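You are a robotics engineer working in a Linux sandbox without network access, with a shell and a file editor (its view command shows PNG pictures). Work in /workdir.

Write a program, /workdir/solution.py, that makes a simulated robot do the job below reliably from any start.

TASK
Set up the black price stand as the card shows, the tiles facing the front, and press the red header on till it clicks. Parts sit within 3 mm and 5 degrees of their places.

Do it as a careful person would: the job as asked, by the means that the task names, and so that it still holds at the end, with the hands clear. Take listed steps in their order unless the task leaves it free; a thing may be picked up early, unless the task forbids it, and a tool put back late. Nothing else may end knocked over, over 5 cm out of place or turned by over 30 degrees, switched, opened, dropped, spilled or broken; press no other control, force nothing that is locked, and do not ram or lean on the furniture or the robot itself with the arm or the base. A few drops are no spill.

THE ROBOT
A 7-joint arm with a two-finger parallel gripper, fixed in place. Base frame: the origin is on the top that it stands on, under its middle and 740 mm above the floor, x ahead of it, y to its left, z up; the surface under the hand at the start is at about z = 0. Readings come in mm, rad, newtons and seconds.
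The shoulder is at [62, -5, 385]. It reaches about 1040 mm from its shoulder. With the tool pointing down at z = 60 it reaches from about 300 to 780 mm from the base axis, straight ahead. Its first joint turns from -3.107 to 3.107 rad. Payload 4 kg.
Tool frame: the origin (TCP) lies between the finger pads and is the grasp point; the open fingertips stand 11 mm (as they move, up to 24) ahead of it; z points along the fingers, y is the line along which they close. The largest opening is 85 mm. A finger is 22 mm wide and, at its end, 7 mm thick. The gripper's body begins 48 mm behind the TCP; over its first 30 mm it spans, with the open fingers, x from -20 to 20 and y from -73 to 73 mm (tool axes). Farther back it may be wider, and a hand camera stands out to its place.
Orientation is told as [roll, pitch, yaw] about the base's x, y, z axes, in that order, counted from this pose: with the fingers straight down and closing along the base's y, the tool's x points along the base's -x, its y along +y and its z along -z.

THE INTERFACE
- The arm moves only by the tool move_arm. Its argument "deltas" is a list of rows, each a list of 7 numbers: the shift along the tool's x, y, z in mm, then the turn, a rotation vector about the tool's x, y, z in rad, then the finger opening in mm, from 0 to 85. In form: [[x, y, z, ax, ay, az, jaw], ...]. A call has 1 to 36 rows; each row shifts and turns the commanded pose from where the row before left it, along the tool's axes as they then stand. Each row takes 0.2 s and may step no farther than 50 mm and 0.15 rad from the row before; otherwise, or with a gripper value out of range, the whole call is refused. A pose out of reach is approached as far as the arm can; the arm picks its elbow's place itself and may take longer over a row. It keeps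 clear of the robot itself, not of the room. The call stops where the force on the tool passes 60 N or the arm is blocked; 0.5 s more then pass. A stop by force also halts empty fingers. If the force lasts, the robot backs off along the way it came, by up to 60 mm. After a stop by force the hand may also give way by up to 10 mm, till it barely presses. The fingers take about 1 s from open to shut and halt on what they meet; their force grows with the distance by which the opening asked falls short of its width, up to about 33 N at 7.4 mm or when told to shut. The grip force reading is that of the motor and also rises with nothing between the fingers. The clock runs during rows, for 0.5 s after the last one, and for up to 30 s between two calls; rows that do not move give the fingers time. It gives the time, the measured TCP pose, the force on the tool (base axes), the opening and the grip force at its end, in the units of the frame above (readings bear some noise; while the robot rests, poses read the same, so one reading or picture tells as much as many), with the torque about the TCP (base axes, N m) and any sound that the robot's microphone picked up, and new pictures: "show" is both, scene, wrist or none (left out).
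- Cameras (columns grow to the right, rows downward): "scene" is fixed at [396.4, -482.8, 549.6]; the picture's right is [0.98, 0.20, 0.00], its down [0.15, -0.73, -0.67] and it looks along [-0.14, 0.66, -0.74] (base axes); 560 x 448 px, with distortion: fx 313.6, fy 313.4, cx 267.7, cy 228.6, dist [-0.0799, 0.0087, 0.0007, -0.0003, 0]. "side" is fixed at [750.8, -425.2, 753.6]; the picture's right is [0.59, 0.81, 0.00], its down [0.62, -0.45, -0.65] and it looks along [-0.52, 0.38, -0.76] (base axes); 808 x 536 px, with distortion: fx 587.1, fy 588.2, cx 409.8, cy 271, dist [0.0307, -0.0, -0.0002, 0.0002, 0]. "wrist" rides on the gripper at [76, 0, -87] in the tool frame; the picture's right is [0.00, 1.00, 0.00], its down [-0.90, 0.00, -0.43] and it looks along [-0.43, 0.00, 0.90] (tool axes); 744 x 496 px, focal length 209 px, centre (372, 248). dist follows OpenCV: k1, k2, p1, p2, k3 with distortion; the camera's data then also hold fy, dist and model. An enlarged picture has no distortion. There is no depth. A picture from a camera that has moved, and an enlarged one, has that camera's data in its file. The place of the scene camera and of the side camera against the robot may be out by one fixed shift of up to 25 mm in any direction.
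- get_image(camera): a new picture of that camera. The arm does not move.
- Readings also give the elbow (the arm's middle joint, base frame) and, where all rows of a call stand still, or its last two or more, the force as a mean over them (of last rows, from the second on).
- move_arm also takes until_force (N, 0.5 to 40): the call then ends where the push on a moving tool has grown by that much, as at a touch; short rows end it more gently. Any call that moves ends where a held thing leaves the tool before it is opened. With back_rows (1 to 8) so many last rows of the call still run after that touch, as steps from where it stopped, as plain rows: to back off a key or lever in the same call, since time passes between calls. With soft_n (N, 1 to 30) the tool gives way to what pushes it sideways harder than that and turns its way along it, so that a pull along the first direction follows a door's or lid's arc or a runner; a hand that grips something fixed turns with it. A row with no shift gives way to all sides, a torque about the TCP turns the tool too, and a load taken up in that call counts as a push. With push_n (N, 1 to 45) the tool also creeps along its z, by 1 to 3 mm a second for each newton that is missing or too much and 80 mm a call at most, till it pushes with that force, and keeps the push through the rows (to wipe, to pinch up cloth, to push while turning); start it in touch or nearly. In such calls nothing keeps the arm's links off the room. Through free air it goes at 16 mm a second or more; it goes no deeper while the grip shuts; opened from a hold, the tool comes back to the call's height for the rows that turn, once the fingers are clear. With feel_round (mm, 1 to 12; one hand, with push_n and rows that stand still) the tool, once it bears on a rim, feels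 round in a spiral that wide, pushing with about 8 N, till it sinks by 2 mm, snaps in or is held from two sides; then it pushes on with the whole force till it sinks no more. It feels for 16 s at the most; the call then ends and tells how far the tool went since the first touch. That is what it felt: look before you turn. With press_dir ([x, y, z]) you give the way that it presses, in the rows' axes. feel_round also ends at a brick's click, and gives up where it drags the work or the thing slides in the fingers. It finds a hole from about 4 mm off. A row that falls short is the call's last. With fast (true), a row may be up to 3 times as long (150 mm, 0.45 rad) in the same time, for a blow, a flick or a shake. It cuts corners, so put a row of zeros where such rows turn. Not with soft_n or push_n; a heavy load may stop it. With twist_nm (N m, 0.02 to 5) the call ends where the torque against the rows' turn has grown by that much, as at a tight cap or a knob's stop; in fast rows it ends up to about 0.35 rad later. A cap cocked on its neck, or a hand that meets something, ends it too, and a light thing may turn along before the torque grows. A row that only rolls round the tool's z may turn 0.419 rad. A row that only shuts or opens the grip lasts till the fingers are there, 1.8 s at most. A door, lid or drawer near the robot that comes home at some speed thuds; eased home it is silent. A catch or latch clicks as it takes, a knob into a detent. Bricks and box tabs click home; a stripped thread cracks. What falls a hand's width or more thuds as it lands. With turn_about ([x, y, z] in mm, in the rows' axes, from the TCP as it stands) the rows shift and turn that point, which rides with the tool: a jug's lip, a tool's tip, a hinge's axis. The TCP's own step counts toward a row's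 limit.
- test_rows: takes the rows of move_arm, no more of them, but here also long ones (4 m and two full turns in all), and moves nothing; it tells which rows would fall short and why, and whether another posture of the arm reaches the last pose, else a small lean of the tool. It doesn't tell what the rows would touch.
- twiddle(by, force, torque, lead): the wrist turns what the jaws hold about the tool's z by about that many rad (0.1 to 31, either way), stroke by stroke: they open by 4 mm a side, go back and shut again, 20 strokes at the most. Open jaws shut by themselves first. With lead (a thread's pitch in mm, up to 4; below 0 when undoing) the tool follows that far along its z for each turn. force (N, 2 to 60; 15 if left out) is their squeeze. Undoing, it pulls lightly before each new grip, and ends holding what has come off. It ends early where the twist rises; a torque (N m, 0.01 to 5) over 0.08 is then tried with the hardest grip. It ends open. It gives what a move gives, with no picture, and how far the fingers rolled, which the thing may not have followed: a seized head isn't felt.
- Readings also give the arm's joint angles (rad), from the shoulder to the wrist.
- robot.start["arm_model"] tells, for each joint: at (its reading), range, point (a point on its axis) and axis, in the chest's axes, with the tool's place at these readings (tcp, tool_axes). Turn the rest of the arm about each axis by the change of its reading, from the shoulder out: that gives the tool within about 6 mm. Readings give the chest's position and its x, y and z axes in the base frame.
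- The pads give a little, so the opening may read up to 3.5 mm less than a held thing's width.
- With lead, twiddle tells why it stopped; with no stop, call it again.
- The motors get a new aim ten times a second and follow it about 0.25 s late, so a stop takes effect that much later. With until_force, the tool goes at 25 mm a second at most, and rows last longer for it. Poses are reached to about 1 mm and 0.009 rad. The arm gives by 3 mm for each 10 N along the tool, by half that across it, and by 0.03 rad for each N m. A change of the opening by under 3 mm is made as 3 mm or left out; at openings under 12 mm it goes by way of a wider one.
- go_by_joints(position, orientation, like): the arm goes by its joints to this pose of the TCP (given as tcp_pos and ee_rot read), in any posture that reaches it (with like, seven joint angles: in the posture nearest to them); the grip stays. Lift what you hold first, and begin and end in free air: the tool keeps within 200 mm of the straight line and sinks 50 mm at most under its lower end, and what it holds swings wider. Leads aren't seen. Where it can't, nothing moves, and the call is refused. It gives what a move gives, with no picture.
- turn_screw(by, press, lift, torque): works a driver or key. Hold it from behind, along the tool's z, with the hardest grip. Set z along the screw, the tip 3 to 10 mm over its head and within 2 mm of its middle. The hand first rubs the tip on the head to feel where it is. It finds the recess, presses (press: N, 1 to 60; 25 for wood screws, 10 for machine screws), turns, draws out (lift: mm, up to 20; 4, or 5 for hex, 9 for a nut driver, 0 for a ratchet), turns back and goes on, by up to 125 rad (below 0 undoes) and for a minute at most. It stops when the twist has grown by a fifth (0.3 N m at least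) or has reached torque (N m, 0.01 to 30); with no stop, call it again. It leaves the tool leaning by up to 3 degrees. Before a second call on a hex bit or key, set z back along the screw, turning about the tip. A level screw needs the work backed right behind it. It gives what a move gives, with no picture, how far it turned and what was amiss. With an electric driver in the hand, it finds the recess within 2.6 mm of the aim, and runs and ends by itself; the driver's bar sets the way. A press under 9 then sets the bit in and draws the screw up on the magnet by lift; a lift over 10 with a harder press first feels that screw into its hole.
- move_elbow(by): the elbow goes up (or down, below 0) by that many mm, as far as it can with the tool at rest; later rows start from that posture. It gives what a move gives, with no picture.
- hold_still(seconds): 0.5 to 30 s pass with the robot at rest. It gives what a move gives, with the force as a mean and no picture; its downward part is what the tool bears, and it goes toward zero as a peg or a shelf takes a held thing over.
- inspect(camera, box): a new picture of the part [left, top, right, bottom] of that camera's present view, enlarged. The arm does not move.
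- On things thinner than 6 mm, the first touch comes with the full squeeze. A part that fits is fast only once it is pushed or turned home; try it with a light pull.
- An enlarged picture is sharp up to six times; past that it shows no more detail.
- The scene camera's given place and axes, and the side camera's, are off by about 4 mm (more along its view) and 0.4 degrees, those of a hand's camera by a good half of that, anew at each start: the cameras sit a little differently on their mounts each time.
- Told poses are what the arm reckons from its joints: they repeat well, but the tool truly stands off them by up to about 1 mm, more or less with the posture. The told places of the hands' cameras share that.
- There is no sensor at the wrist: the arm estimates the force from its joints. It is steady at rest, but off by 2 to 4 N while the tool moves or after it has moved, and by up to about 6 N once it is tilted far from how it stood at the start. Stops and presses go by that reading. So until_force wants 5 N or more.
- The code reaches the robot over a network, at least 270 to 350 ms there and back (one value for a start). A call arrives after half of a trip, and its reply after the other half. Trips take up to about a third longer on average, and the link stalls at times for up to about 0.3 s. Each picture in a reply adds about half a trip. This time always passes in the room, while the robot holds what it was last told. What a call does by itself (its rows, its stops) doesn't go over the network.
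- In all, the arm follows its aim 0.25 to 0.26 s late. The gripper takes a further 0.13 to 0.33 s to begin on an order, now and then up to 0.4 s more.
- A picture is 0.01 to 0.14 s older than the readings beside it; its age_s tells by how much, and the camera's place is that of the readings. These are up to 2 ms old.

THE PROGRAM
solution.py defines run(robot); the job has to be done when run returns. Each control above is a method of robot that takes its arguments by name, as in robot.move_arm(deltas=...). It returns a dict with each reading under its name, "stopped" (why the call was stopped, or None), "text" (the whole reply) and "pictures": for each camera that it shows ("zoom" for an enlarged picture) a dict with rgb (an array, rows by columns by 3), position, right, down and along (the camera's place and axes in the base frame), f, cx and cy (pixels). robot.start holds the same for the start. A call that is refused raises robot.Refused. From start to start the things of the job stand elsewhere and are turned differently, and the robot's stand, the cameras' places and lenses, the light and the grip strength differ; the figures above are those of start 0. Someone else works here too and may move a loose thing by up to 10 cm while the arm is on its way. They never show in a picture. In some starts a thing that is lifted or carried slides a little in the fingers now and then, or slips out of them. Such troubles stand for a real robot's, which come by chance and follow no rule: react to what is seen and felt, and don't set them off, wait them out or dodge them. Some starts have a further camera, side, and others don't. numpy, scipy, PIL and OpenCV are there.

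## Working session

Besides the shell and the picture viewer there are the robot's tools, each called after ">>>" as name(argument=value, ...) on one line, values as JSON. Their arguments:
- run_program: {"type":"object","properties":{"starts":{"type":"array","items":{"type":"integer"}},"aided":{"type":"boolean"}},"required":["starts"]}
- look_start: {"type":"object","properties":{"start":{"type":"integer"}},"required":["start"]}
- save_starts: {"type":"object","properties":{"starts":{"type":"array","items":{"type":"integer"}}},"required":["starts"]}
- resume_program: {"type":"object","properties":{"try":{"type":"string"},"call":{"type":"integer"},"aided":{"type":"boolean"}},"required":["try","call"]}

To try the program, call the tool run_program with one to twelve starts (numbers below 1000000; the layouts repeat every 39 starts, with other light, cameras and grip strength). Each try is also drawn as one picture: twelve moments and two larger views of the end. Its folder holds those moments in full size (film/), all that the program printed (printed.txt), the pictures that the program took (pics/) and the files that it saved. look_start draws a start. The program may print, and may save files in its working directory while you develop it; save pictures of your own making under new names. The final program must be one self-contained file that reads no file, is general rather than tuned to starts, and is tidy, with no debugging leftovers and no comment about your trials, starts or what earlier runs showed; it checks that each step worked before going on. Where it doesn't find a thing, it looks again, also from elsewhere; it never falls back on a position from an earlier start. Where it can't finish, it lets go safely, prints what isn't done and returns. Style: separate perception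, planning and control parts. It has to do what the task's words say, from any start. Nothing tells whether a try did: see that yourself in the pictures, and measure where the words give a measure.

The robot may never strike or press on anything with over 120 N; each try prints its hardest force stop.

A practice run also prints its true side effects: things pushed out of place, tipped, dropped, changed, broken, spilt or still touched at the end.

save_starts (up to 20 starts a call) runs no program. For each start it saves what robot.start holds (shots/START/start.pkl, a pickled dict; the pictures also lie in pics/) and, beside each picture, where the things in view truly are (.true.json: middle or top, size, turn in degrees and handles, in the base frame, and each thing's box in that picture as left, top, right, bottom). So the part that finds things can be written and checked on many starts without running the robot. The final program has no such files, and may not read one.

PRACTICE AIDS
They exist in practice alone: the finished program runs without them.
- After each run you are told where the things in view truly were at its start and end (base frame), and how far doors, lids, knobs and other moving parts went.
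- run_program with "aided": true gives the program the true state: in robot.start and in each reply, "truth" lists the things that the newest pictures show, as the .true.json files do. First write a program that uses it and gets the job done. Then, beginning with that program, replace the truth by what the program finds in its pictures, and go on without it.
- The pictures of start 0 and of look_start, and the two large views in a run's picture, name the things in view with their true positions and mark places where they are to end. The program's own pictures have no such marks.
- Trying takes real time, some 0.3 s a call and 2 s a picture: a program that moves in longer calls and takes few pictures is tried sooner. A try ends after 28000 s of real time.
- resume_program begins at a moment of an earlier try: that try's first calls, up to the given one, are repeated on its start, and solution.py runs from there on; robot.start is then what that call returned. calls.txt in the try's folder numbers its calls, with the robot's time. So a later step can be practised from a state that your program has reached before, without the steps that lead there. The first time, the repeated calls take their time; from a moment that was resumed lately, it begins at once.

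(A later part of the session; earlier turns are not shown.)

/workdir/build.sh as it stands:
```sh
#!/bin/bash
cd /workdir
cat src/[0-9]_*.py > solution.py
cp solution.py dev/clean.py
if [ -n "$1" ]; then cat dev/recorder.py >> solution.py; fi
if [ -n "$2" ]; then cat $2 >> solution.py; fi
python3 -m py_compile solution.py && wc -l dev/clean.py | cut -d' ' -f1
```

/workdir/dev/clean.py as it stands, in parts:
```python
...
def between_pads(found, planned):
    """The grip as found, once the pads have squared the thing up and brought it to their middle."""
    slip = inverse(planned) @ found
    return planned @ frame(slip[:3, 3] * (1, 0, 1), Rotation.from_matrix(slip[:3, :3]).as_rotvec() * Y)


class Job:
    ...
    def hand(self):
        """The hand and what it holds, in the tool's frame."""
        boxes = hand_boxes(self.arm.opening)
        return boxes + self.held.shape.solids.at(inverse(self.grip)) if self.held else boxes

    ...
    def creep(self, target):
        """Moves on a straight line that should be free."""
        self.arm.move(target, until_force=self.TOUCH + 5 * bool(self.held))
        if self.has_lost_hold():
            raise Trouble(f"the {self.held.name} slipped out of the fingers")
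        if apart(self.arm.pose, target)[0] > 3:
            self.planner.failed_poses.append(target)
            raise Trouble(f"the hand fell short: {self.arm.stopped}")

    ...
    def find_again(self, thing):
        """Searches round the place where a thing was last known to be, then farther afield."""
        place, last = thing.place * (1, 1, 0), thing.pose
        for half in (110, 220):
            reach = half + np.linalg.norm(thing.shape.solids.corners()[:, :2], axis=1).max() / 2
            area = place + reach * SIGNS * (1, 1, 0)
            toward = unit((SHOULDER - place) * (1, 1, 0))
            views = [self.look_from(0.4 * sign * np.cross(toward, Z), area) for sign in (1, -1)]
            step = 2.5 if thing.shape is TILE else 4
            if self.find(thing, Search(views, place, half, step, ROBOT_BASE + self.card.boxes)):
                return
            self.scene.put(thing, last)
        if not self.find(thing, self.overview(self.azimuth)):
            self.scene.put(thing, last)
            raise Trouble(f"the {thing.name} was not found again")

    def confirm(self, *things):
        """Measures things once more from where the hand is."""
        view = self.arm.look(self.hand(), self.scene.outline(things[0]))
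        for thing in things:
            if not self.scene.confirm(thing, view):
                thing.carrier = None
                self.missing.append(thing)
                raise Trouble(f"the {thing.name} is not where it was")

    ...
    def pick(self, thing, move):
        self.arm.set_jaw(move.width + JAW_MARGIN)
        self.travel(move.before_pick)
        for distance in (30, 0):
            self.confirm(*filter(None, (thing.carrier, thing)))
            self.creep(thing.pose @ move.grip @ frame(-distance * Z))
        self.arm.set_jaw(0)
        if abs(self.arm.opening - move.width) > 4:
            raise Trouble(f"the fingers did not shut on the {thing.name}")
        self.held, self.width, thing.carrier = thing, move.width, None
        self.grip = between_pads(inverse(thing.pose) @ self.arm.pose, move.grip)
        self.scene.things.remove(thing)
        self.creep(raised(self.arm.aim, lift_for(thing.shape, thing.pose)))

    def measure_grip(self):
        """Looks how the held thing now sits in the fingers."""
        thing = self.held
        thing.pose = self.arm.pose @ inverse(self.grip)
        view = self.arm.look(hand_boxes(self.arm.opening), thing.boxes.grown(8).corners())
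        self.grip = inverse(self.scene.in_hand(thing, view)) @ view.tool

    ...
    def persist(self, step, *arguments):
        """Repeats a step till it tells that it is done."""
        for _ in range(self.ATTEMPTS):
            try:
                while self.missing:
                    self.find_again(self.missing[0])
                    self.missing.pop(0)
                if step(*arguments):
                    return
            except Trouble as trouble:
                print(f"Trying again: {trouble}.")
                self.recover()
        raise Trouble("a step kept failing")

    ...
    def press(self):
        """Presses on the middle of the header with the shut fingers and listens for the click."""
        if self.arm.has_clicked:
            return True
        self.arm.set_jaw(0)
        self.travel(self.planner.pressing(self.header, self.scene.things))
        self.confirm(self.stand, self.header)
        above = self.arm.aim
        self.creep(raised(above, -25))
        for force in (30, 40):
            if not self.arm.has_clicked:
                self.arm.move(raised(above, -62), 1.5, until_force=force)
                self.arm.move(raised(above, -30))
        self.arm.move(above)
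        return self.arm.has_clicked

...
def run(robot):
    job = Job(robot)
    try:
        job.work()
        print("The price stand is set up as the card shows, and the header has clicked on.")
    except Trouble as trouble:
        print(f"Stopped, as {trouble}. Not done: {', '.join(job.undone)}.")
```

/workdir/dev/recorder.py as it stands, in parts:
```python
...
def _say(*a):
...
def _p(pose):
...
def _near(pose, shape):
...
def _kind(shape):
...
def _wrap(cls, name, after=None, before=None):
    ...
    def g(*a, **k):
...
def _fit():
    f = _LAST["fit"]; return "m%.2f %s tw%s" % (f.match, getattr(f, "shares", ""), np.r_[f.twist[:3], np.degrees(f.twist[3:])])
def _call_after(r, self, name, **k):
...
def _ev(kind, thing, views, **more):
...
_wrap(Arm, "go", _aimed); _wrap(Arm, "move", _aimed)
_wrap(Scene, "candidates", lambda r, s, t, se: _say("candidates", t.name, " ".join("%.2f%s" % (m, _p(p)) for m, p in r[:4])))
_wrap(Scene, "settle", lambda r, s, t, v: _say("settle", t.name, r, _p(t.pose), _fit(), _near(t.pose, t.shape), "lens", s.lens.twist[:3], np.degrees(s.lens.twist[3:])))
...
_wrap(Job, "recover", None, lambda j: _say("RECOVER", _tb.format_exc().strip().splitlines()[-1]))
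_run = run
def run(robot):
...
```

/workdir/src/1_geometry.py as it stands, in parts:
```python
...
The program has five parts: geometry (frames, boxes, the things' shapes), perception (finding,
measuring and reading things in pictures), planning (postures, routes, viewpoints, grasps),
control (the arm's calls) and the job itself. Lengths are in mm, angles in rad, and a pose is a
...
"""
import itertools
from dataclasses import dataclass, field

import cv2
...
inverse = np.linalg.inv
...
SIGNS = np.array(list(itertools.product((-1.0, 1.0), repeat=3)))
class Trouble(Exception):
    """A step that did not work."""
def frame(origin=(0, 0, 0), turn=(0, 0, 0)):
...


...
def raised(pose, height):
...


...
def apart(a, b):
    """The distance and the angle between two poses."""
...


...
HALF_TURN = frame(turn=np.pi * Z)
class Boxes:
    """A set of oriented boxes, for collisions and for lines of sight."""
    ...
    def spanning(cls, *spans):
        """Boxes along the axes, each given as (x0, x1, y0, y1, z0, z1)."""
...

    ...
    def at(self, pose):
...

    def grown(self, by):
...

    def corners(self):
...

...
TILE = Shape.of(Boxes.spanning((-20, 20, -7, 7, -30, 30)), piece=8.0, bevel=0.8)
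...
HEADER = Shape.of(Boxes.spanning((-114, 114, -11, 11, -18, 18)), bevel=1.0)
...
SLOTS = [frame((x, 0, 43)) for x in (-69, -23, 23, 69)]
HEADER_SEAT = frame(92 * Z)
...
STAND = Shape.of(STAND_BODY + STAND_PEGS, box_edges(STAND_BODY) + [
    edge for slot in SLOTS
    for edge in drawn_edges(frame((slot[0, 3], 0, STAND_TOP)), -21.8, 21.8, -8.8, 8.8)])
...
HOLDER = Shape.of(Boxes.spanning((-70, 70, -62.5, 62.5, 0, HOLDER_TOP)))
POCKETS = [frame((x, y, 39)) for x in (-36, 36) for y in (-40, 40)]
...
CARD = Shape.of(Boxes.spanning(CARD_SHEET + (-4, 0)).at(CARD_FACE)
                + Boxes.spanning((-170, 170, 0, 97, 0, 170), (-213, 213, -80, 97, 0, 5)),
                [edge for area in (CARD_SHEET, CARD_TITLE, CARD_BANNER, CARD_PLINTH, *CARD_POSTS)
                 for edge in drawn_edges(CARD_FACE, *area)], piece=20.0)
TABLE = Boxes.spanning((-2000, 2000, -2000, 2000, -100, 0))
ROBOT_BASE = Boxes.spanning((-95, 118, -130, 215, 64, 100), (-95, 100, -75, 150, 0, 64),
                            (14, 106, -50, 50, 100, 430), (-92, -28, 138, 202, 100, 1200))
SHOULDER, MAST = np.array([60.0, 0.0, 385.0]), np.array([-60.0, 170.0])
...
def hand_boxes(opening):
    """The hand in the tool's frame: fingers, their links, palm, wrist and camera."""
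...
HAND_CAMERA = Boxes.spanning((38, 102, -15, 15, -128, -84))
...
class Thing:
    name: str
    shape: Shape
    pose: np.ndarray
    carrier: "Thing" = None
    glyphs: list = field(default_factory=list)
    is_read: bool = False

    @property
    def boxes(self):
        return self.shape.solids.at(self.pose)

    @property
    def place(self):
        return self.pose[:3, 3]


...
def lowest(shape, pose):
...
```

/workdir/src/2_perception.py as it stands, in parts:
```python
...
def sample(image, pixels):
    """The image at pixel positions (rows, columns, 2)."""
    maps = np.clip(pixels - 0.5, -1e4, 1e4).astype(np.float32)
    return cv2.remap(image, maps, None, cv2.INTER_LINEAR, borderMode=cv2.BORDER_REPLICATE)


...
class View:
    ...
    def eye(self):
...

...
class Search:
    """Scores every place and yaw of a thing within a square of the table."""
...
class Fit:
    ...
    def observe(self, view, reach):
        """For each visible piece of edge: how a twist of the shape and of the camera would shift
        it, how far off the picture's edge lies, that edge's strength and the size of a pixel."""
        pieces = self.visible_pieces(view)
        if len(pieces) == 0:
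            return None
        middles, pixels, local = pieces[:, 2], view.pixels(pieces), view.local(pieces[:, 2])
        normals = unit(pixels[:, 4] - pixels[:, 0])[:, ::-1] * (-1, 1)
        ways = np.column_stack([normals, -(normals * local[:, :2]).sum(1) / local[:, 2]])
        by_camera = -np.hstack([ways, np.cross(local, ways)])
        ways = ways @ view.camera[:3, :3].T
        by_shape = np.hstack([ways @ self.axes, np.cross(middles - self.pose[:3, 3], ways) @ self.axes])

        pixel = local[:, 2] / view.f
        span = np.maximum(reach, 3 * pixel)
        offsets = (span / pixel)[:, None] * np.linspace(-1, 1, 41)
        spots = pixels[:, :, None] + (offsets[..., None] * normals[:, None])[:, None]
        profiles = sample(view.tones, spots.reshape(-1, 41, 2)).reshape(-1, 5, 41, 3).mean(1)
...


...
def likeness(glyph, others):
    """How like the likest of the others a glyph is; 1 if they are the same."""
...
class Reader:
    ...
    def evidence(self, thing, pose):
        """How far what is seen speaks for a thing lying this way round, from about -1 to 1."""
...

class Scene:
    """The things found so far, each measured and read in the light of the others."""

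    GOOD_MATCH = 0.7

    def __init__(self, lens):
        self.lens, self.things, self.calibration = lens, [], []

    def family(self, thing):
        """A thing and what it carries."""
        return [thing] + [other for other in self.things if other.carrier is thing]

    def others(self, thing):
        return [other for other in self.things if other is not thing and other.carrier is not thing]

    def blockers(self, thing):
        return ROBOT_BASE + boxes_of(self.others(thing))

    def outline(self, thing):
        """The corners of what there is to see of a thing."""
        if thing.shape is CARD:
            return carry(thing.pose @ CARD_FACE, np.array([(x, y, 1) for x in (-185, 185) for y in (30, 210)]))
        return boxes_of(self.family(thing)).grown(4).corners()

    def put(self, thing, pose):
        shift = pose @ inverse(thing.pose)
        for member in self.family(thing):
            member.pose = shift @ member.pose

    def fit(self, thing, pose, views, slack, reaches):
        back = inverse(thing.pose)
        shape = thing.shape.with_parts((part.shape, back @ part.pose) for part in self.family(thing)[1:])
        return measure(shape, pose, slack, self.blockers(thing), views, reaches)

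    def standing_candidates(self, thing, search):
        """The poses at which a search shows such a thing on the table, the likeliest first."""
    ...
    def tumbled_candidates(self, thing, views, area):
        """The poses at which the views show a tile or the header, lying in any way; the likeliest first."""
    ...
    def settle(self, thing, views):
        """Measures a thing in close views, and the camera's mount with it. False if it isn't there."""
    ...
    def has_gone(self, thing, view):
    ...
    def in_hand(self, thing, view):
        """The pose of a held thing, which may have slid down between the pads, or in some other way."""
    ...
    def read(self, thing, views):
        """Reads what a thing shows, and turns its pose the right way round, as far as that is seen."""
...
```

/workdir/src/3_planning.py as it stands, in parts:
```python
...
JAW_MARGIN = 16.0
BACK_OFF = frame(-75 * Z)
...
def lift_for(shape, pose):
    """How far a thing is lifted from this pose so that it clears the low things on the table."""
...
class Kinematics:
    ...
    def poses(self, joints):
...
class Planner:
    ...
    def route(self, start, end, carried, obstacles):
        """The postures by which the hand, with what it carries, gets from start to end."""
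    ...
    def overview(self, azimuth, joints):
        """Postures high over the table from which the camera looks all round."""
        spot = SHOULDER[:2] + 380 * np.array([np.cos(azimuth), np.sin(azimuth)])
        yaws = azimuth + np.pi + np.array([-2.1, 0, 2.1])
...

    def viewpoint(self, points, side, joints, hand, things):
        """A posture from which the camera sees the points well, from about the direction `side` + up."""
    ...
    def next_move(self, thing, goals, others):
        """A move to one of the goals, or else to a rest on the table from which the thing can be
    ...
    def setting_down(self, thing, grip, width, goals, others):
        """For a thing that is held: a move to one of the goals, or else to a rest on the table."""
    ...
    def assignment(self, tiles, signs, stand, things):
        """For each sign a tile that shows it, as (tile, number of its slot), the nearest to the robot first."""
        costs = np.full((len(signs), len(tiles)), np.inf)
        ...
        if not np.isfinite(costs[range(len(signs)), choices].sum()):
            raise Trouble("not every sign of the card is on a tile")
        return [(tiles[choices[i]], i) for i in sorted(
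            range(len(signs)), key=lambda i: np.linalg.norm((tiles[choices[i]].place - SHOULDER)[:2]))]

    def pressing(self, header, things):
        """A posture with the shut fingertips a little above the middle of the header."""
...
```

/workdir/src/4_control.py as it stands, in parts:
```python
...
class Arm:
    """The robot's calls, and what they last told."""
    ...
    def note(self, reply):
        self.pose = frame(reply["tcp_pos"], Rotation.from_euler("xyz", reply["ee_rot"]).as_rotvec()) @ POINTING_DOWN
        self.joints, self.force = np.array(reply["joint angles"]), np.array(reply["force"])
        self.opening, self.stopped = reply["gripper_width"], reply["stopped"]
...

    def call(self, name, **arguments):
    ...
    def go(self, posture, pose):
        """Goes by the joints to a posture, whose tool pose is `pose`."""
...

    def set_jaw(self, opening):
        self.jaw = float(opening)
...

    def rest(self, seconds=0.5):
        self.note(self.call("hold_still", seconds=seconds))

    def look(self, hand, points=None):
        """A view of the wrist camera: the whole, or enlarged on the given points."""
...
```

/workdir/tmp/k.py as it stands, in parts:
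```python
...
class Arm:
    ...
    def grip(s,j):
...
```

```bash
cd /workdir && cat > dev/edit.py <<'E'
def sub(path, pairs):
    path='/workdir/src/'+path; s=open(path).read()
    for a,b in pairs:
        assert s.count(a)==1,(path,a,s.count(a))
        s=s.replace(a,b)
    open(path,'w').write(s)
def between(path,a,b,new):
    path='/workdir/src/'+path; s=open(path).read(); i=s.index(a); j=s.index(b,i) if b else len(s)
    open(path,'w').write(s[:i]+new+s[j:])
G,P,L,C,J='1_geometry.py','2_perception.py','3_planning.py','4_control.py','5_job.py'
E
cat > src/5_job.py <<'E'


# ======================================================================================
# The job
# ======================================================================================

def between_pads(found, planned):
    """The grip as found, once the pads have squared the thing up and brought it to their middle."""
    slip = inverse(planned) @ found
    return planned @ frame(slip[:3, 3] * (1, 0, 1), Rotation.from_matrix(slip[:3, :3]).as_rotvec() * Y)


def heading(angle):
    return np.array([np.cos(angle), np.sin(angle), 0.0])


class Job:
    ATTEMPTS = 12
    TOUCH = 10.0

    def __init__(self, robot):
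        self.arm = Arm(robot)
        self.scene = Scene(self.arm.lens)
        self.planner = Planner(robot.start, self.arm.lens)
        camera = robot.start["pictures"]["scene"]
        aim = camera["position"] - camera["along"] * camera["position"][2] / camera["along"][2]
        self.azimuth = np.arctan2(*(aim - SHOULDER)[1::-1])
        self.held = self.grip = self.width = None
        self.seats, self.attempt = {}, 0

    # ---- Getting about and looking ---------------------------------------------------

    def hand(self):
        """The hand and what it holds, in the tool's frame."""
        boxes = hand_boxes(self.arm.opening)
        return boxes + self.held.shape.solids.at(inverse(self.grip)) if self.held else boxes

    def travel(self, posture):
        obstacles = self.planner.obstacles(self.scene.things)
        if not self.scene.card.is_found:
            obstacles += TABLE.at(frame(300 * Z))
        try:
            for hop in self.planner.route(self.arm.joints, posture, self.hand() + HAND_CAMERA, obstacles):
                self.arm.go(hop, self.planner.kinematics.poses(hop)[0])
        except Trouble:
            self.check_hold()
            self.planner.failed_poses.append(self.planner.kinematics.poses(posture)[0])
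            raise

    def creep(self, target):
        """Moves on a straight line that should be free."""
        self.arm.move(target, until_force=self.TOUCH + 5 * bool(self.held))
        self.check_hold()
        if apart(self.arm.pose, target)[0] > 3:
            self.planner.failed_poses.append(target)
            raise Trouble(f"the hand fell short: {self.arm.stopped}")

    def rise(self, height):
        """Draws the hand out till it is that high: a load straight up, empty fingers along themselves."""
        way = Z if self.held else -self.arm.pose[:3, 2]
        if (missing := height - self.arm.pose[2, 3]) > 5:
            out = frame(min(missing, 60) * way) @ self.arm.pose
            self.arm.move(out, until_force=20)
            self.arm.move(raised(self.arm.aim, min(height - out[2, 3], missing)), 30, until_force=20)

    def go_to_see(self, side, points):
        for tries_left in (2, 1, 0):
            try:
                return self.travel(self.planner.viewpoint(points, side, self.arm.joints, self.hand(), self.scene.things))
            except Trouble:
                if not tries_left or self.has_lost_hold():
                    raise

    def look(self, points=None):
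        return self.arm.look(self.hand(), points)

    # ---- Finding things --------------------------------------------------------------

    def study(self, thing):
        """Looks at a thing from one side after another till it is read. False if it isn't there."""
        turns = (0, 0.5, -0.5) if thing.shape is CARD else (0, np.pi, 0.4, 0.4 + np.pi, -1.2, np.pi - 1.2)
        front = np.cross(thing.pose[:3, int(abs(thing.pose[2, 0]) > 0.7)], Z)
        views = []
        for turn in turns:
            side = heading(np.arctan2(front[1], front[0]) + turn + 0.3 * np.sin(2 * self.attempt))
            self.go_to_see(side * (0.9 if len(views) < 2 else 1.4), self.scene.outline(thing))
            views.append(self.look(self.scene.outline(thing)))
            if len(views) > 1 or thing.shape is CARD:
                if not self.scene.settle(thing, views):
                    return False
                self.scene.read(thing, views)
                if thing.is_read:
                    return True
        return thing.shape not in (CARD, STAND)

    def find(self, thing, candidates):
        """Tries the likeliest poses for a thing. True if it is at one of them."""
        last = thing.pose
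        for pose in candidates[:3]:
            self.scene.put(thing, pose)
            thing.is_found, thing.is_read = True, False
            try:
                if self.study(thing):
                    return True
            except Trouble as trouble:
                self.recover(trouble)
        self.scene.put(thing, last)
        thing.is_found = False
        return False

    def survey(self):
        """Looks all round from high up, and finds and reads the card and the things on the table."""
        if not self.scene.card.is_found:
            self.arm.move(raised(self.arm.pose, max(400 - self.arm.pose[2, 3], 0)), 30)
        views = []
        for posture in self.planner.overview(self.azimuth + (0, 0.6, -0.6, 1.2, -1.2)[self.attempt % 5], self.arm.joints):
            self.travel(posture)
            views.append(self.look())
        search = Search(views, self.arm.pose[:3, 3], 600, 6, ROBOT_BASE)
        for thing in self.scene.missing:
            if thing.shape is CARD or self.scene.card.is_found:
                self.find(thing, self.scene.standing_candidates(thing, search))
        if self.scene.missing:
            raise Trouble(f"the {self.scene.missing[0].name} was not found")
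        return True

    def find_again(self, thing):
        """Searches from three sides round the place where a thing was last, then farther afield."""
        half = 130 if thing.shape is TILE else 230
        area = Boxes.spanning((-half, half, -half, half, -4, half + 20))
        place = thing.place * (1, 1, 0)
        for middles in ([place], [place + 190 * heading(k * np.pi / 3) for k in range(6)]):
            patches = [middle + SIGNS * (half, half, 0) for middle in middles]
            views = []
            for k in range(3):
                self.go_to_see(0.5 * heading(self.azimuth + 2.1 * k + self.attempt), np.concatenate(patches))
                views.append([self.look(patch) for patch in patches])
            for middle, its_views in zip(middles, zip(*views)):
                if thing.shape in (TILE, HEADER):
                    candidates = self.scene.tumbled_candidates(thing, its_views, area.at(frame(middle)))
                else:
                    search = Search(its_views, middle, 130, 4, ROBOT_BASE + self.scene.card.boxes)
                    candidates = self.scene.standing_candidates(thing, search)
                if self.find(thing, candidates):
                    return
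        raise Trouble(f"the {thing.name} was not found again")

    def confirm(self, *things):
        """Measures things once more from where the hand is, and gives the view."""
        view = self.look(self.scene.outline(things[0]))
        for thing in things:
            if not self.scene.confirm(thing, view):
                thing.carrier, thing.is_found = None, False
                raise Trouble(f"the {thing.name} is not where it was")
        return view

    # ---- Picking and placing ---------------------------------------------------------

    def has_lost_hold(self):
        return self.held is not None and self.arm.opening < self.width - 5

    def check_hold(self):
        if self.has_lost_hold():
            raise Trouble(f"the {self.held.name} slipped out of the fingers") from None

    def pick(self, thing, move):
        self.arm.set_jaw(min(move.width + JAW_MARGIN, 85))
        self.travel(move.before_pick)
        for distance in (30, 0):
            self.confirm(*filter(None, (thing.carrier, thing)))
            self.creep(thing.pose @ move.grip @ frame(-distance * Z))
        self.arm.set_jaw(0)
        thing.carrier, thing.is_found = None, False
        if abs(self.arm.opening - move.width) > 4:
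            raise Trouble(f"the fingers did not shut on the {thing.name}")
        self.held, self.width = thing, move.width
        self.grip = between_pads(inverse(thing.pose) @ self.arm.pose, move.grip)
        self.creep(raised(self.arm.aim, lift_for(thing.shape, thing.pose)))

    def measure_grip(self):
        """Looks how the held thing now sits in the fingers."""
        thing = self.held
        thing.pose = self.arm.pose @ inverse(self.grip)
        view = self.arm.look(hand_boxes(self.arm.opening), thing.boxes.grown(15).corners())
        self.grip = inverse(self.scene.in_hand(thing, view)) @ view.tool

    def height_over(self, goal):
        self.check_hold()
        return (self.arm.pose @ inverse(self.grip) - goal)[2, 3]

    def place(self, goals):
        """Puts the held thing at one of the goals, or else on the table."""
        thing, stand = self.held, self.scene.stand
        self.measure_grip()
        move = self.planner.setting_down(thing, self.grip, self.width, goals, self.scene.things)
        self.travel(move.before_place)
        carrier = stand if lowest(thing.shape, move.goal) > 5 else None
        goal, seat = move.goal, inverse(stand.pose) @ move.goal
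        for height in (22, 20):
            if carrier:
                self.confirm(carrier)
                goal = carrier.pose @ seat
            self.measure_grip()
            self.creep(raised(goal, height) @ self.grip)
        self.arm.move(raised(goal, -8) @ self.grip, 1.5, until_force=self.TOUCH)
        if carrier and self.height_over(goal) > 4:
            self.arm.feel_down(self.TOUCH)
        if not -6 < self.height_over(goal) < 4:
            raise Trouble(f"the {thing.name} did not come to rest in its place")
        thing.pose, thing.carrier = goal, carrier
        self.release()
        self.confirm(*filter(None, (carrier, thing)))

    def release(self):
        self.arm.set_jaw(min(self.width + JAW_MARGIN, 85))
        self.held.is_found, self.held = True, None
        self.creep(self.arm.aim @ BACK_OFF)

    def recover(self, trouble):
        """After a trouble: gets the hand into free air, and looks which things have gone from their places."""
        print(f"Trying again, as {trouble}.")
        if self.has_lost_hold():
            self.held.pose, self.held = self.arm.pose @ inverse(self.grip), None
        if self.held is None and self.arm.jaw == 0:
            self.arm.set_jaw(np.clip(self.arm.opening + 10, 30, 85))
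        self.rise(150 + 15 * self.attempt)
        view = self.look()
        for thing in self.scene.things:
            if thing.shape is not CARD and not thing.carrier and self.scene.has_gone(thing, view):
                thing.is_found = False

    def persist(self, step, *arguments):
        """Repeats a step till it tells that it is done, finding lost things again on the way."""
        reason = "a step kept failing"
        for self.attempt in range(self.ATTEMPTS):
            try:
                while self.seats and (lost := [thing for thing in self.scene.missing if thing is not self.held]):
                    self.find_again(lost[0])
                if step(*arguments):
                    return
            except Trouble as trouble:
                reason = str(trouble)
                self.recover(trouble)
        raise Trouble(reason)

    # ---- The steps -------------------------------------------------------------------

    def plan(self):
        """Reads the card and the tiles, and chooses the tile for each slot."""
        scene = self.scene
        self.survey()
        self.seats = self.planner.assignment(scene.tiles, scene.card.glyphs, scene.stand, scene.things)
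        if not self.seats:
            scene.forget_signs()
            raise Trouble("not every sign of the card was found on a tile")
        return True

    def is_seated(self, thing):
        misses = [apart(thing.pose, self.scene.stand.pose @ seat) for seat in self.seats.get(thing, ())]
        return thing.is_found and thing.is_read and any(distance < 3 and angle < 0.07 for distance, angle in misses)

    def deliver(self, thing):
        """Takes a thing one move nearer to its seat on the stand; one that can't be read where it
        lies goes to the open table first."""
        goals = [self.scene.stand.pose @ seat for seat in self.seats[thing] if thing.is_read]
        if self.held is None and not self.is_seated(thing):
            move = self.planner.next_move(thing, goals, self.scene.others(thing))
            self.pick(thing, move)
            goals = [move.goal]
        if self.held:
            self.place(goals)
            thing.is_found = thing.is_read or self.study(thing)
        if self.is_seated(thing):
            thing.carrier = self.scene.stand
        return self.is_seated(thing)

    def proofread(self):
        """Looks at the stand from the front. True if all its parts sit right and show their signs."""
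        stand, *parts = self.scene.family(self.scene.stand)
        self.go_to_see(-stand.pose[:3, 1], self.scene.outline(stand))
        view = self.confirm(stand, *parts)
        for tile in parts:
            if tile.shape is TILE:
                self.scene.read(tile, [view])
        return all(map(self.is_seated, self.seats))

    def press(self):
        """Presses on the middle of the header with the shut fingers and listens for the click."""
        header = self.scene.header
        if self.deliver(header) and not self.arm.has_clicked:
            self.arm.set_jaw(0)
            self.travel(self.planner.pressing(header, self.scene.things))
            self.confirm(self.scene.stand, header)
            above = self.arm.aim
            self.creep(raised(above, -25))
            for force in (30, 40):
                if not self.arm.has_clicked:
                    self.arm.move(raised(above, -62), 1.5, until_force=force)
                    self.arm.move(raised(above, -30))
            self.arm.move(above)
        return self.is_seated(header) and self.arm.has_clicked

    def work(self):
        self.persist(self.plan)
        for _ in range(3):
            for tile in self.seats:
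                self.persist(self.deliver, tile)
            try:
                if self.proofread():
                    break
            except Trouble as trouble:
                self.recover(trouble)
        else:
            raise Trouble("the tiles would not stay as the card shows them")
        self.seats[self.scene.header] = [HEADER_SEAT, HEADER_SEAT @ HALF_TURN]
        self.arm.has_clicked = False
        self.persist(self.press)
        self.arm.set_jaw(85)
        self.persist(self.proofread)

    def withdraw(self):
        """Sets down what is still held, on a free spot or else right below, and takes the hand clear."""
        with suppress(Trouble):
            if self.held and not self.has_lost_hold():
                self.place([])
        with suppress(Trouble):
            if self.held and not self.has_lost_hold():
                self.arm.move(raised(self.arm.pose, -self.arm.pose[2, 3]), until_force=self.TOUCH)
                self.release()
        with suppress(Trouble):
            self.rise(180)

    def undone(self):
        tiles = sum(self.is_seated(thing) for thing in self.seats if thing.shape is TILE)
        is_on = self.is_seated(self.scene.header) and self.arm.has_clicked
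        return f"{len(SLOTS) - tiles} of the tiles still to be set, the header {'is' if is_on else 'not'} pressed on"


def run(robot):
    job = Job(robot)
    try:
        job.work()
        print("The price stand is set up as the card shows, and the header has clicked on.")
    except Trouble as trouble:
        job.withdraw()
        print(f"Stopped, as {trouble}: {job.undone()}.")
E
cd dev && python3 - <<'E'
from edit import *
sub(G,[('import itertools\n','import itertools\nfrom contextlib import suppress\n'),
('''    is_read: bool = False
''','''    is_found: bool = False
    is_read: bool = False
''')])
between(P,'''class Scene:''','    def others(self','''class Scene:
    """The things of the job, each measured and read in the light of the others."""

    GOOD_MATCH = 0.7

    def __init__(self, lens):
        self.lens, self.calibration = lens, []
        self.card, self.stand, self.header, *self.holders = (Thing(name, shape, np.eye(4)) for name, shape in (
            ("card", CARD), ("stand", STAND), ("header", HEADER), ("tile holder", HOLDER), ("tile holder", HOLDER)))
        self.tiles = [Thing("tile", TILE, pocket, holder) for holder in self.holders for pocket in POCKETS]
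        self.everything = [self.card, *self.holders, self.header, self.stand, *self.tiles]

    @property
    def things(self):
        """The things whose places are known."""
        return [thing for thing in self.everything if (thing.carrier or thing).is_found]

    @property
    def missing(self):
        return [thing for thing in self.everything if not thing.carrier and not thing.is_found]

    def forget_signs(self):
        for thing in (self.card, *self.holders):
            thing.is_found = False
        for tile in self.tiles:
            tile.glyphs, tile.is_read = [], False

    def family(self, thing):
        """A thing and what it carries."""
        return [thing] + [other for other in self.everything if other.carrier is thing]

''')
sub(L,[('''        """For each sign a tile that shows it, as (tile, number of its slot), the nearest to the robot first."""''',
'''        """For each sign a tile that shows it, as {tile: [its slot]}, the nearest to the robot first.
        None if a sign is on no tile."""'''),
('''            raise Trouble("not every sign of the card is on a tile")
        return [(tiles[choices[i]], i) for i in sorted(
            range(len(signs)), key=lambda i: np.linalg.norm((tiles[choices[i]].place - SHOULDER)[:2]))]
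''','''            return None
        chosen = [(tiles[choice], [slot]) for choice, slot in zip(choices, SLOTS)]
        return dict(sorted(chosen, key=lambda entry: np.linalg.norm((entry[0].place - SHOULDER)[:2])))
'''),
('''        spot = SHOULDER[:2] + 380 *''','''        azimuth = np.clip(azimuth, -2.2, 1.2)
        spot = SHOULDER[:2] + 380 *'''),
])
sub(J,[('self.seats = self.planner.assignment(scene.tiles, scene.card.glyphs, scene.stand, scene.things)','self.seats = self.planner.assignment(scene.tiles, scene.card.glyphs, scene.stand, scene.things) or {}')])
sub(C,[('''    def set_jaw(''','''    def feel_down(self, force):
        """Feels round on a rim till what is held sinks in."""
        self.note(self.call("move_arm", deltas=[[0, 0, 0, 0, 0, 0, self.jaw]] * 4, push_n=force, feel_round=4,
                            press_dir=(-self.aim[2, :3]).tolist()))
        self.aim = self.pose

    def set_jaw('''),
('''    def rest(self, seconds=0.5):
        self.note(self.call("hold_still", seconds=seconds))

''',''),
('''self.joints, self.force = np.array(reply["joint angles"]), np.array(reply["force"])''','''self.joints = np.array(reply["joint angles"])''')])
E
cd /workdir && python3 - <<'E'
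p='dev/recorder.py'; s=open(p).read()
a=s.index('_wrap(Scene, "candidates"'); b=s.index('_run = run')
s=s[:a]+'''def _things(s, t): return [(_kind(o.shape), o.pose, o is t, o.carrier is t) for o in s.everything if o in s.things or o is t or o.carrier is t]
def _hand(): j = _JOB[0]; return dict(lens=j.scene.lens.twist, opening=j.arm.opening, grip=j.grip, held=j.held and _kind(j.held.shape))
_wrap(Scene, "standing_candidates", lambda r, s, t, se: _say("candidates", t.name, " ".join(_p(p) for p in r[:4])))
def _tumbled(r, s, t, v, area):
    _say("tumbled", t.name, " ".join(_p(p) + _near(p, t.shape) for p in r[:3]))
    _ev("tumbled", t, v, ns=[x.n for x in v], area=(area.frames, area.halves), things=_things(s, t), found=r, **_hand())
_wrap(Scene, "tumbled_candidates", _tumbled)
_wrap(Arm, "look", lambda v, *a: setattr(v, "n", _N[0]))
_wrap(Scene, "settle", lambda r, s, t, v: _say("settle", t.name, r, _p(t.pose), _fit(), _near(t.pose, t.shape), "lens", s.lens.twist[:3], np.degrees(s.lens.twist[3:])),
      lambda s, t, v: _ev("settle", t, v, ns=[x.n for x in v], things=_things(s, t), **_hand()))
_wrap(Scene, "confirm", lambda r, s, t, v: _say("confirm", t.name, r, _p(t.pose), _fit(), _near(t.pose, t.shape)),
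      lambda s, t, v: _ev("confirm", t, [v], things=_things(s, t), **_hand()))
_wrap(Scene, "has_gone", lambda r, s, t, v: r and _say("GONE", t.name, _fit()))
def _inhand(r, s, t, v):
    d = inverse(t.pose) @ r
    _say("in_hand", t.name, "moved", t.pose[:3, :3].T @ (r - t.pose)[:3, 3], "%.1f" % np.degrees(apart(t.pose, r)[1]), "wide:", _fit(), _near(r, t.shape))
_wrap(Scene, "in_hand", _inhand, lambda s, t, v: _ev("in_hand", t, [v], things=_things(s, t), **{**_hand(), "held": None}))
_wrap(Scene, "read", lambda r, s, t, v: (t.carrier and t.carrier.shape is HOLDER) or _say("read", t.name, t.is_read, _p(t.pose)))
_wrap(Reader, "right_way_round", lambda r, s, t: t.shape is TILE and t.glyphs and _say("   evidence", np.array([s.evidence(t, t.pose @ frame(turn=np.pi * a)) for a in (0 * X, X, Y, Z)])))
_wrap(Planner, "next_move", lambda m, s, t, *a: _say("move", t.name, _p(t.pose), "->", _p(m.goal), "cost %.1f w%d" % (m.cost, m.width), "lean %.0f/%.0f" % tuple(np.degrees(np.arccos(np.clip(-(p @ m.grip)[2, 2], -1, 1))) for p in (t.pose, m.goal)), "grip", m.grip[:3, 3]))
_wrap(Planner, "assignment", lambda r, s, tiles, signs, *a: _say("likeness", [sorted((round(float(likeness(g, t.glyphs)), 2) if t.glyphs else 0 for t in tiles), reverse=True)[:3] for g in signs]))
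_JOB = []
_wrap(Job, "__init__", lambda r, j, robot: _JOB.append(j))
_wrap(Job, "recover", None, lambda j, t: _say("RECOVER", t))
'''+s[b:]
s=s.replace('''return "m%.2f %s tw%s" % (f.match, getattr(f, "shares", ""), np.r_''','''return "m%.2f/%d tw%s" % (f.match, f.seen, np.r_''')
open(p,'w').write(s)
E
./build.sh dev
```

```text
1720
```

```bash
cd /workdir && cat > dev/x_drop.py <<'E'

# dev only: lets things fall on purpose, to practise the recovery
_DROPPED = {}
_RNG = [None]
def _let_fall(job, target):
    arm = job.arm
    way = inverse(arm.aim) @ target
    turn = Rotation.from_matrix(way[:3, :3]).as_rotvec()
    count = int(np.clip(np.ceil(max(np.linalg.norm(way[:3, 3]) / 25, np.linalg.norm(turn) / 0.14)), 1, 36))
    rows = [[*Rotation.from_rotvec(-turn * k / count).apply(way[:3, 3] / count), *turn / count, 0 if k < count - 2 else job.width + 10] for k in range(count)]
    arm.note(arm.call("move_arm", deltas=np.array(rows).tolist())); arm.aim = arm.pose
    arm.set_jaw(job.width + 12); arm.note(arm.call("hold_still", seconds=1.0))
    if job.phase == "lift": arm.move(raised(arm.aim, 40))
    arm.set_jaw(0); _say("LET FALL", job.phase, _p(arm.pose))
    job.check_hold()
_pick0, _creep0, _travel0 = Job.pick, Job.creep, Job.travel
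def _pick(self, thing, move):
    rng = _RNG[0] = _RNG[0] or np.random.default_rng(int(abs(self.scene.stand.place[0]) + _SEED))
    self.phase = None
    if _DROPPED.get(thing, 0) < 1:
        _DROPPED[thing] = _DROPPED.get(thing, 0) + 1
        self.phase = rng.choice(["lift", "carry", "carry", "carry", "hover"])
    _pick0(self, thing, move)
def _creep(self, target):
    if self.held and getattr(self, "phase", None) in ("lift", "hover") and (self.phase == "lift" or target[2, 3] < self.arm.aim[2, 3]):
        t = self.arm.aim.copy(); t[:3, 3] += _RNG[0].uniform(0.3, 1.0) * (target - t)[:3, 3] * (1 if self.phase == "lift" else 0.6) + _RNG[0].normal(0, 1.0, 3)
        _let_fall(self, t)
    _creep0(self, target)
def _travel(self, posture):
    if self.held and getattr(self, "phase", None) == "carry":
        u = _RNG[0].choice([_RNG[0].uniform(0.03, 0.25), _RNG[0].uniform(0, 1), _RNG[0].uniform(0.75, 0.97)])
        a, b = self.arm.aim, self.planner.kinematics.poses(posture)[0]
        t = a @ frame(turn=u * Rotation.from_matrix(a[:3, :3].T @ b[:3, :3]).as_rotvec()); t[:3, 3] = a[:3, 3] + u * (b - a)[:3, 3]
        _let_fall(self, t)
    _travel0(self, posture)
Job.pick, Job.creep, Job.travel = _pick, _creep, _travel
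_SEED = 0
E
./build.sh dev dev/x_drop.py
```

```text
1720
```

>>> run_program(starts=[1,4], aided=true)

```text
start 1: the program ran to its end; ended at 1018 s after 407 calls; force stops 0; side effects: none; picture: runs/016_start1/film.png
truly, at the start (base frame, mm): price stand middle [433.0, 48.0, 42.0], turned -140.0 degrees; currency tile middle [651.0, 158.0, 39.0], turned -154.0 degrees; number two tile middle [681.0, 261.0, 39.0], turned -154.0 degrees; number six tile middle [241.0, -138.0, 39.0], turned -143.0 degrees; number two tile middle [232.0, -246.0, 39.0], turned -143.0 degrees; sale header middle [533.0, -14.0, 18.0], turned -148.0 degrees; price change card middle [664.0, -124.0, 133.0], turned -138.0 degrees; number nine tile middle [616.0, 230.0, 39.0], turned -154.0 degrees; number three tile middle [716.0, 189.0, 39.0], turned -154.0 degrees; number nine tile middle [289.0, -202.0, 39.0], turned -143.0 degrees; tile holder middle [666.0, 210.0, 9.0], turned -154.0 degrees; tile holder middle [236.0, -192.0, 9.0], turned -143.0 degrees
truly, at the end (base frame, mm): price stand middle [433.0, 46.0, 42.0], turned -140.0 degrees; currency tile middle [485.0, 90.0, 43.0], turned -140.0 degrees; number two tile middle [380.0, 1.0, 43.0], turned -140.0 degrees; number six tile middle [415.0, 31.0, 43.0], turned -140.0 degrees; number two tile middle [450.0, 61.0, 43.0], turned -140.0 degrees; sale header middle [533.0, -14.0, 18.0], turned -148.0 degrees; number nine tile middle [615.0, 230.0, 39.0], turned -155.0 degrees; tile holder middle [666.0, 210.0, 9.0], turned -154.0 degrees; number three tile middle [716.0, 189.0, 39.0], turned -154.0 degrees; price change card middle [664.0, -124.0, 133.0], turned -138.0 degrees; number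 nine tile middle [289.0, -202.0, 39.0], turned -143.0 degrees; tile holder middle [236.0, -192.0, 9.0], turned -143.0 degrees; number four tile middle [183.0, -182.0, 39.0], turned -143.0 degrees
Trying again, as the tile slipped out of the fingers.
Trying again, as the tile slipped out of the fingers.
Trying again, as the tile slipped out of the fingers.
Trying again, as go_by_joints was refused: it found no way there; nothing moved.
Trying again, as the tile slipped out of the fingers.
Trying again, as the tile did not come to rest in its place.
Trying again, as the tile did not come to rest in its place.
Stopped, as the tiles would not stay as the card shows them: 3 of the tiles still to be set, the header not pressed on.
calls 406 cpu 77

start 4: the program ran to its end; ended at 462 s after 134 calls; force stops 0; side effects: none; picture: runs/016_start4/film.png
truly, at the start (base frame, mm): price stand middle [521.0, 121.0, 42.0], turned -146.0 degrees; currency tile middle [741.0, 231.0, 39.0], turned -106.0 degrees; number two tile middle [685.0, 323.0, 39.0], turned -106.0 degrees; number six tile middle [292.0, -36.0, 39.0], turned -116.0 degrees; number two tile middle [333.0, -135.0, 39.0], turned -116.0 degrees; sale header middle [589.0, 54.0, 18.0], turned -132.0 degrees
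truly, at the end (base frame, mm): price stand middle [521.0, 121.0, 42.0], turned -146.0 degrees; currency tile middle [741.0, 231.0, 39.0], turned -106.0 degrees; number two tile middle [685.0, 323.0, 39.0], turned -106.0 degrees; number six tile middle [292.0, -36.0, 39.0], turned -116.0 degrees; number two tile middle [333.0, -135.0, 39.0], turned -116.0 degrees; sale header middle [589.0, 54.0, 18.0], turned -132.0 degrees; price change card middle [705.0, -42.0, 133.0], turned -131.0 degrees; number nine tile middle [664.0, 254.0, 39.0], turned -106.0 degrees; number nine tile middle [364.0, -70.0, 39.0], turned -116.0 degrees; tile holder middle [713.0, 277.0, 9.0], turned -106.0 degrees; number three tile middle [761.0, 300.0, 39.0], turned -106.0 degrees; tile holder middle [312.0, -86.0, 9.0], turned -116.0 degrees
Trying again, as the card was not found.
Trying again, as the card was not found.
Trying again, as the card was not found.
Trying again, as the card was not found.
Trying again, as the card was not found.
Trying again, as the card was not found.
Trying again, as the card was not found.
Trying again, as the card was not found.
Trying again, as the card was not found.
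Trying again, as the card was not found.
Trying again, as the card was not found.
Trying again, as the card was not found.
Stopped, as the card was not found: 4 of the tiles still to be set, the header not pressed on.
calls 134 cpu 25
```

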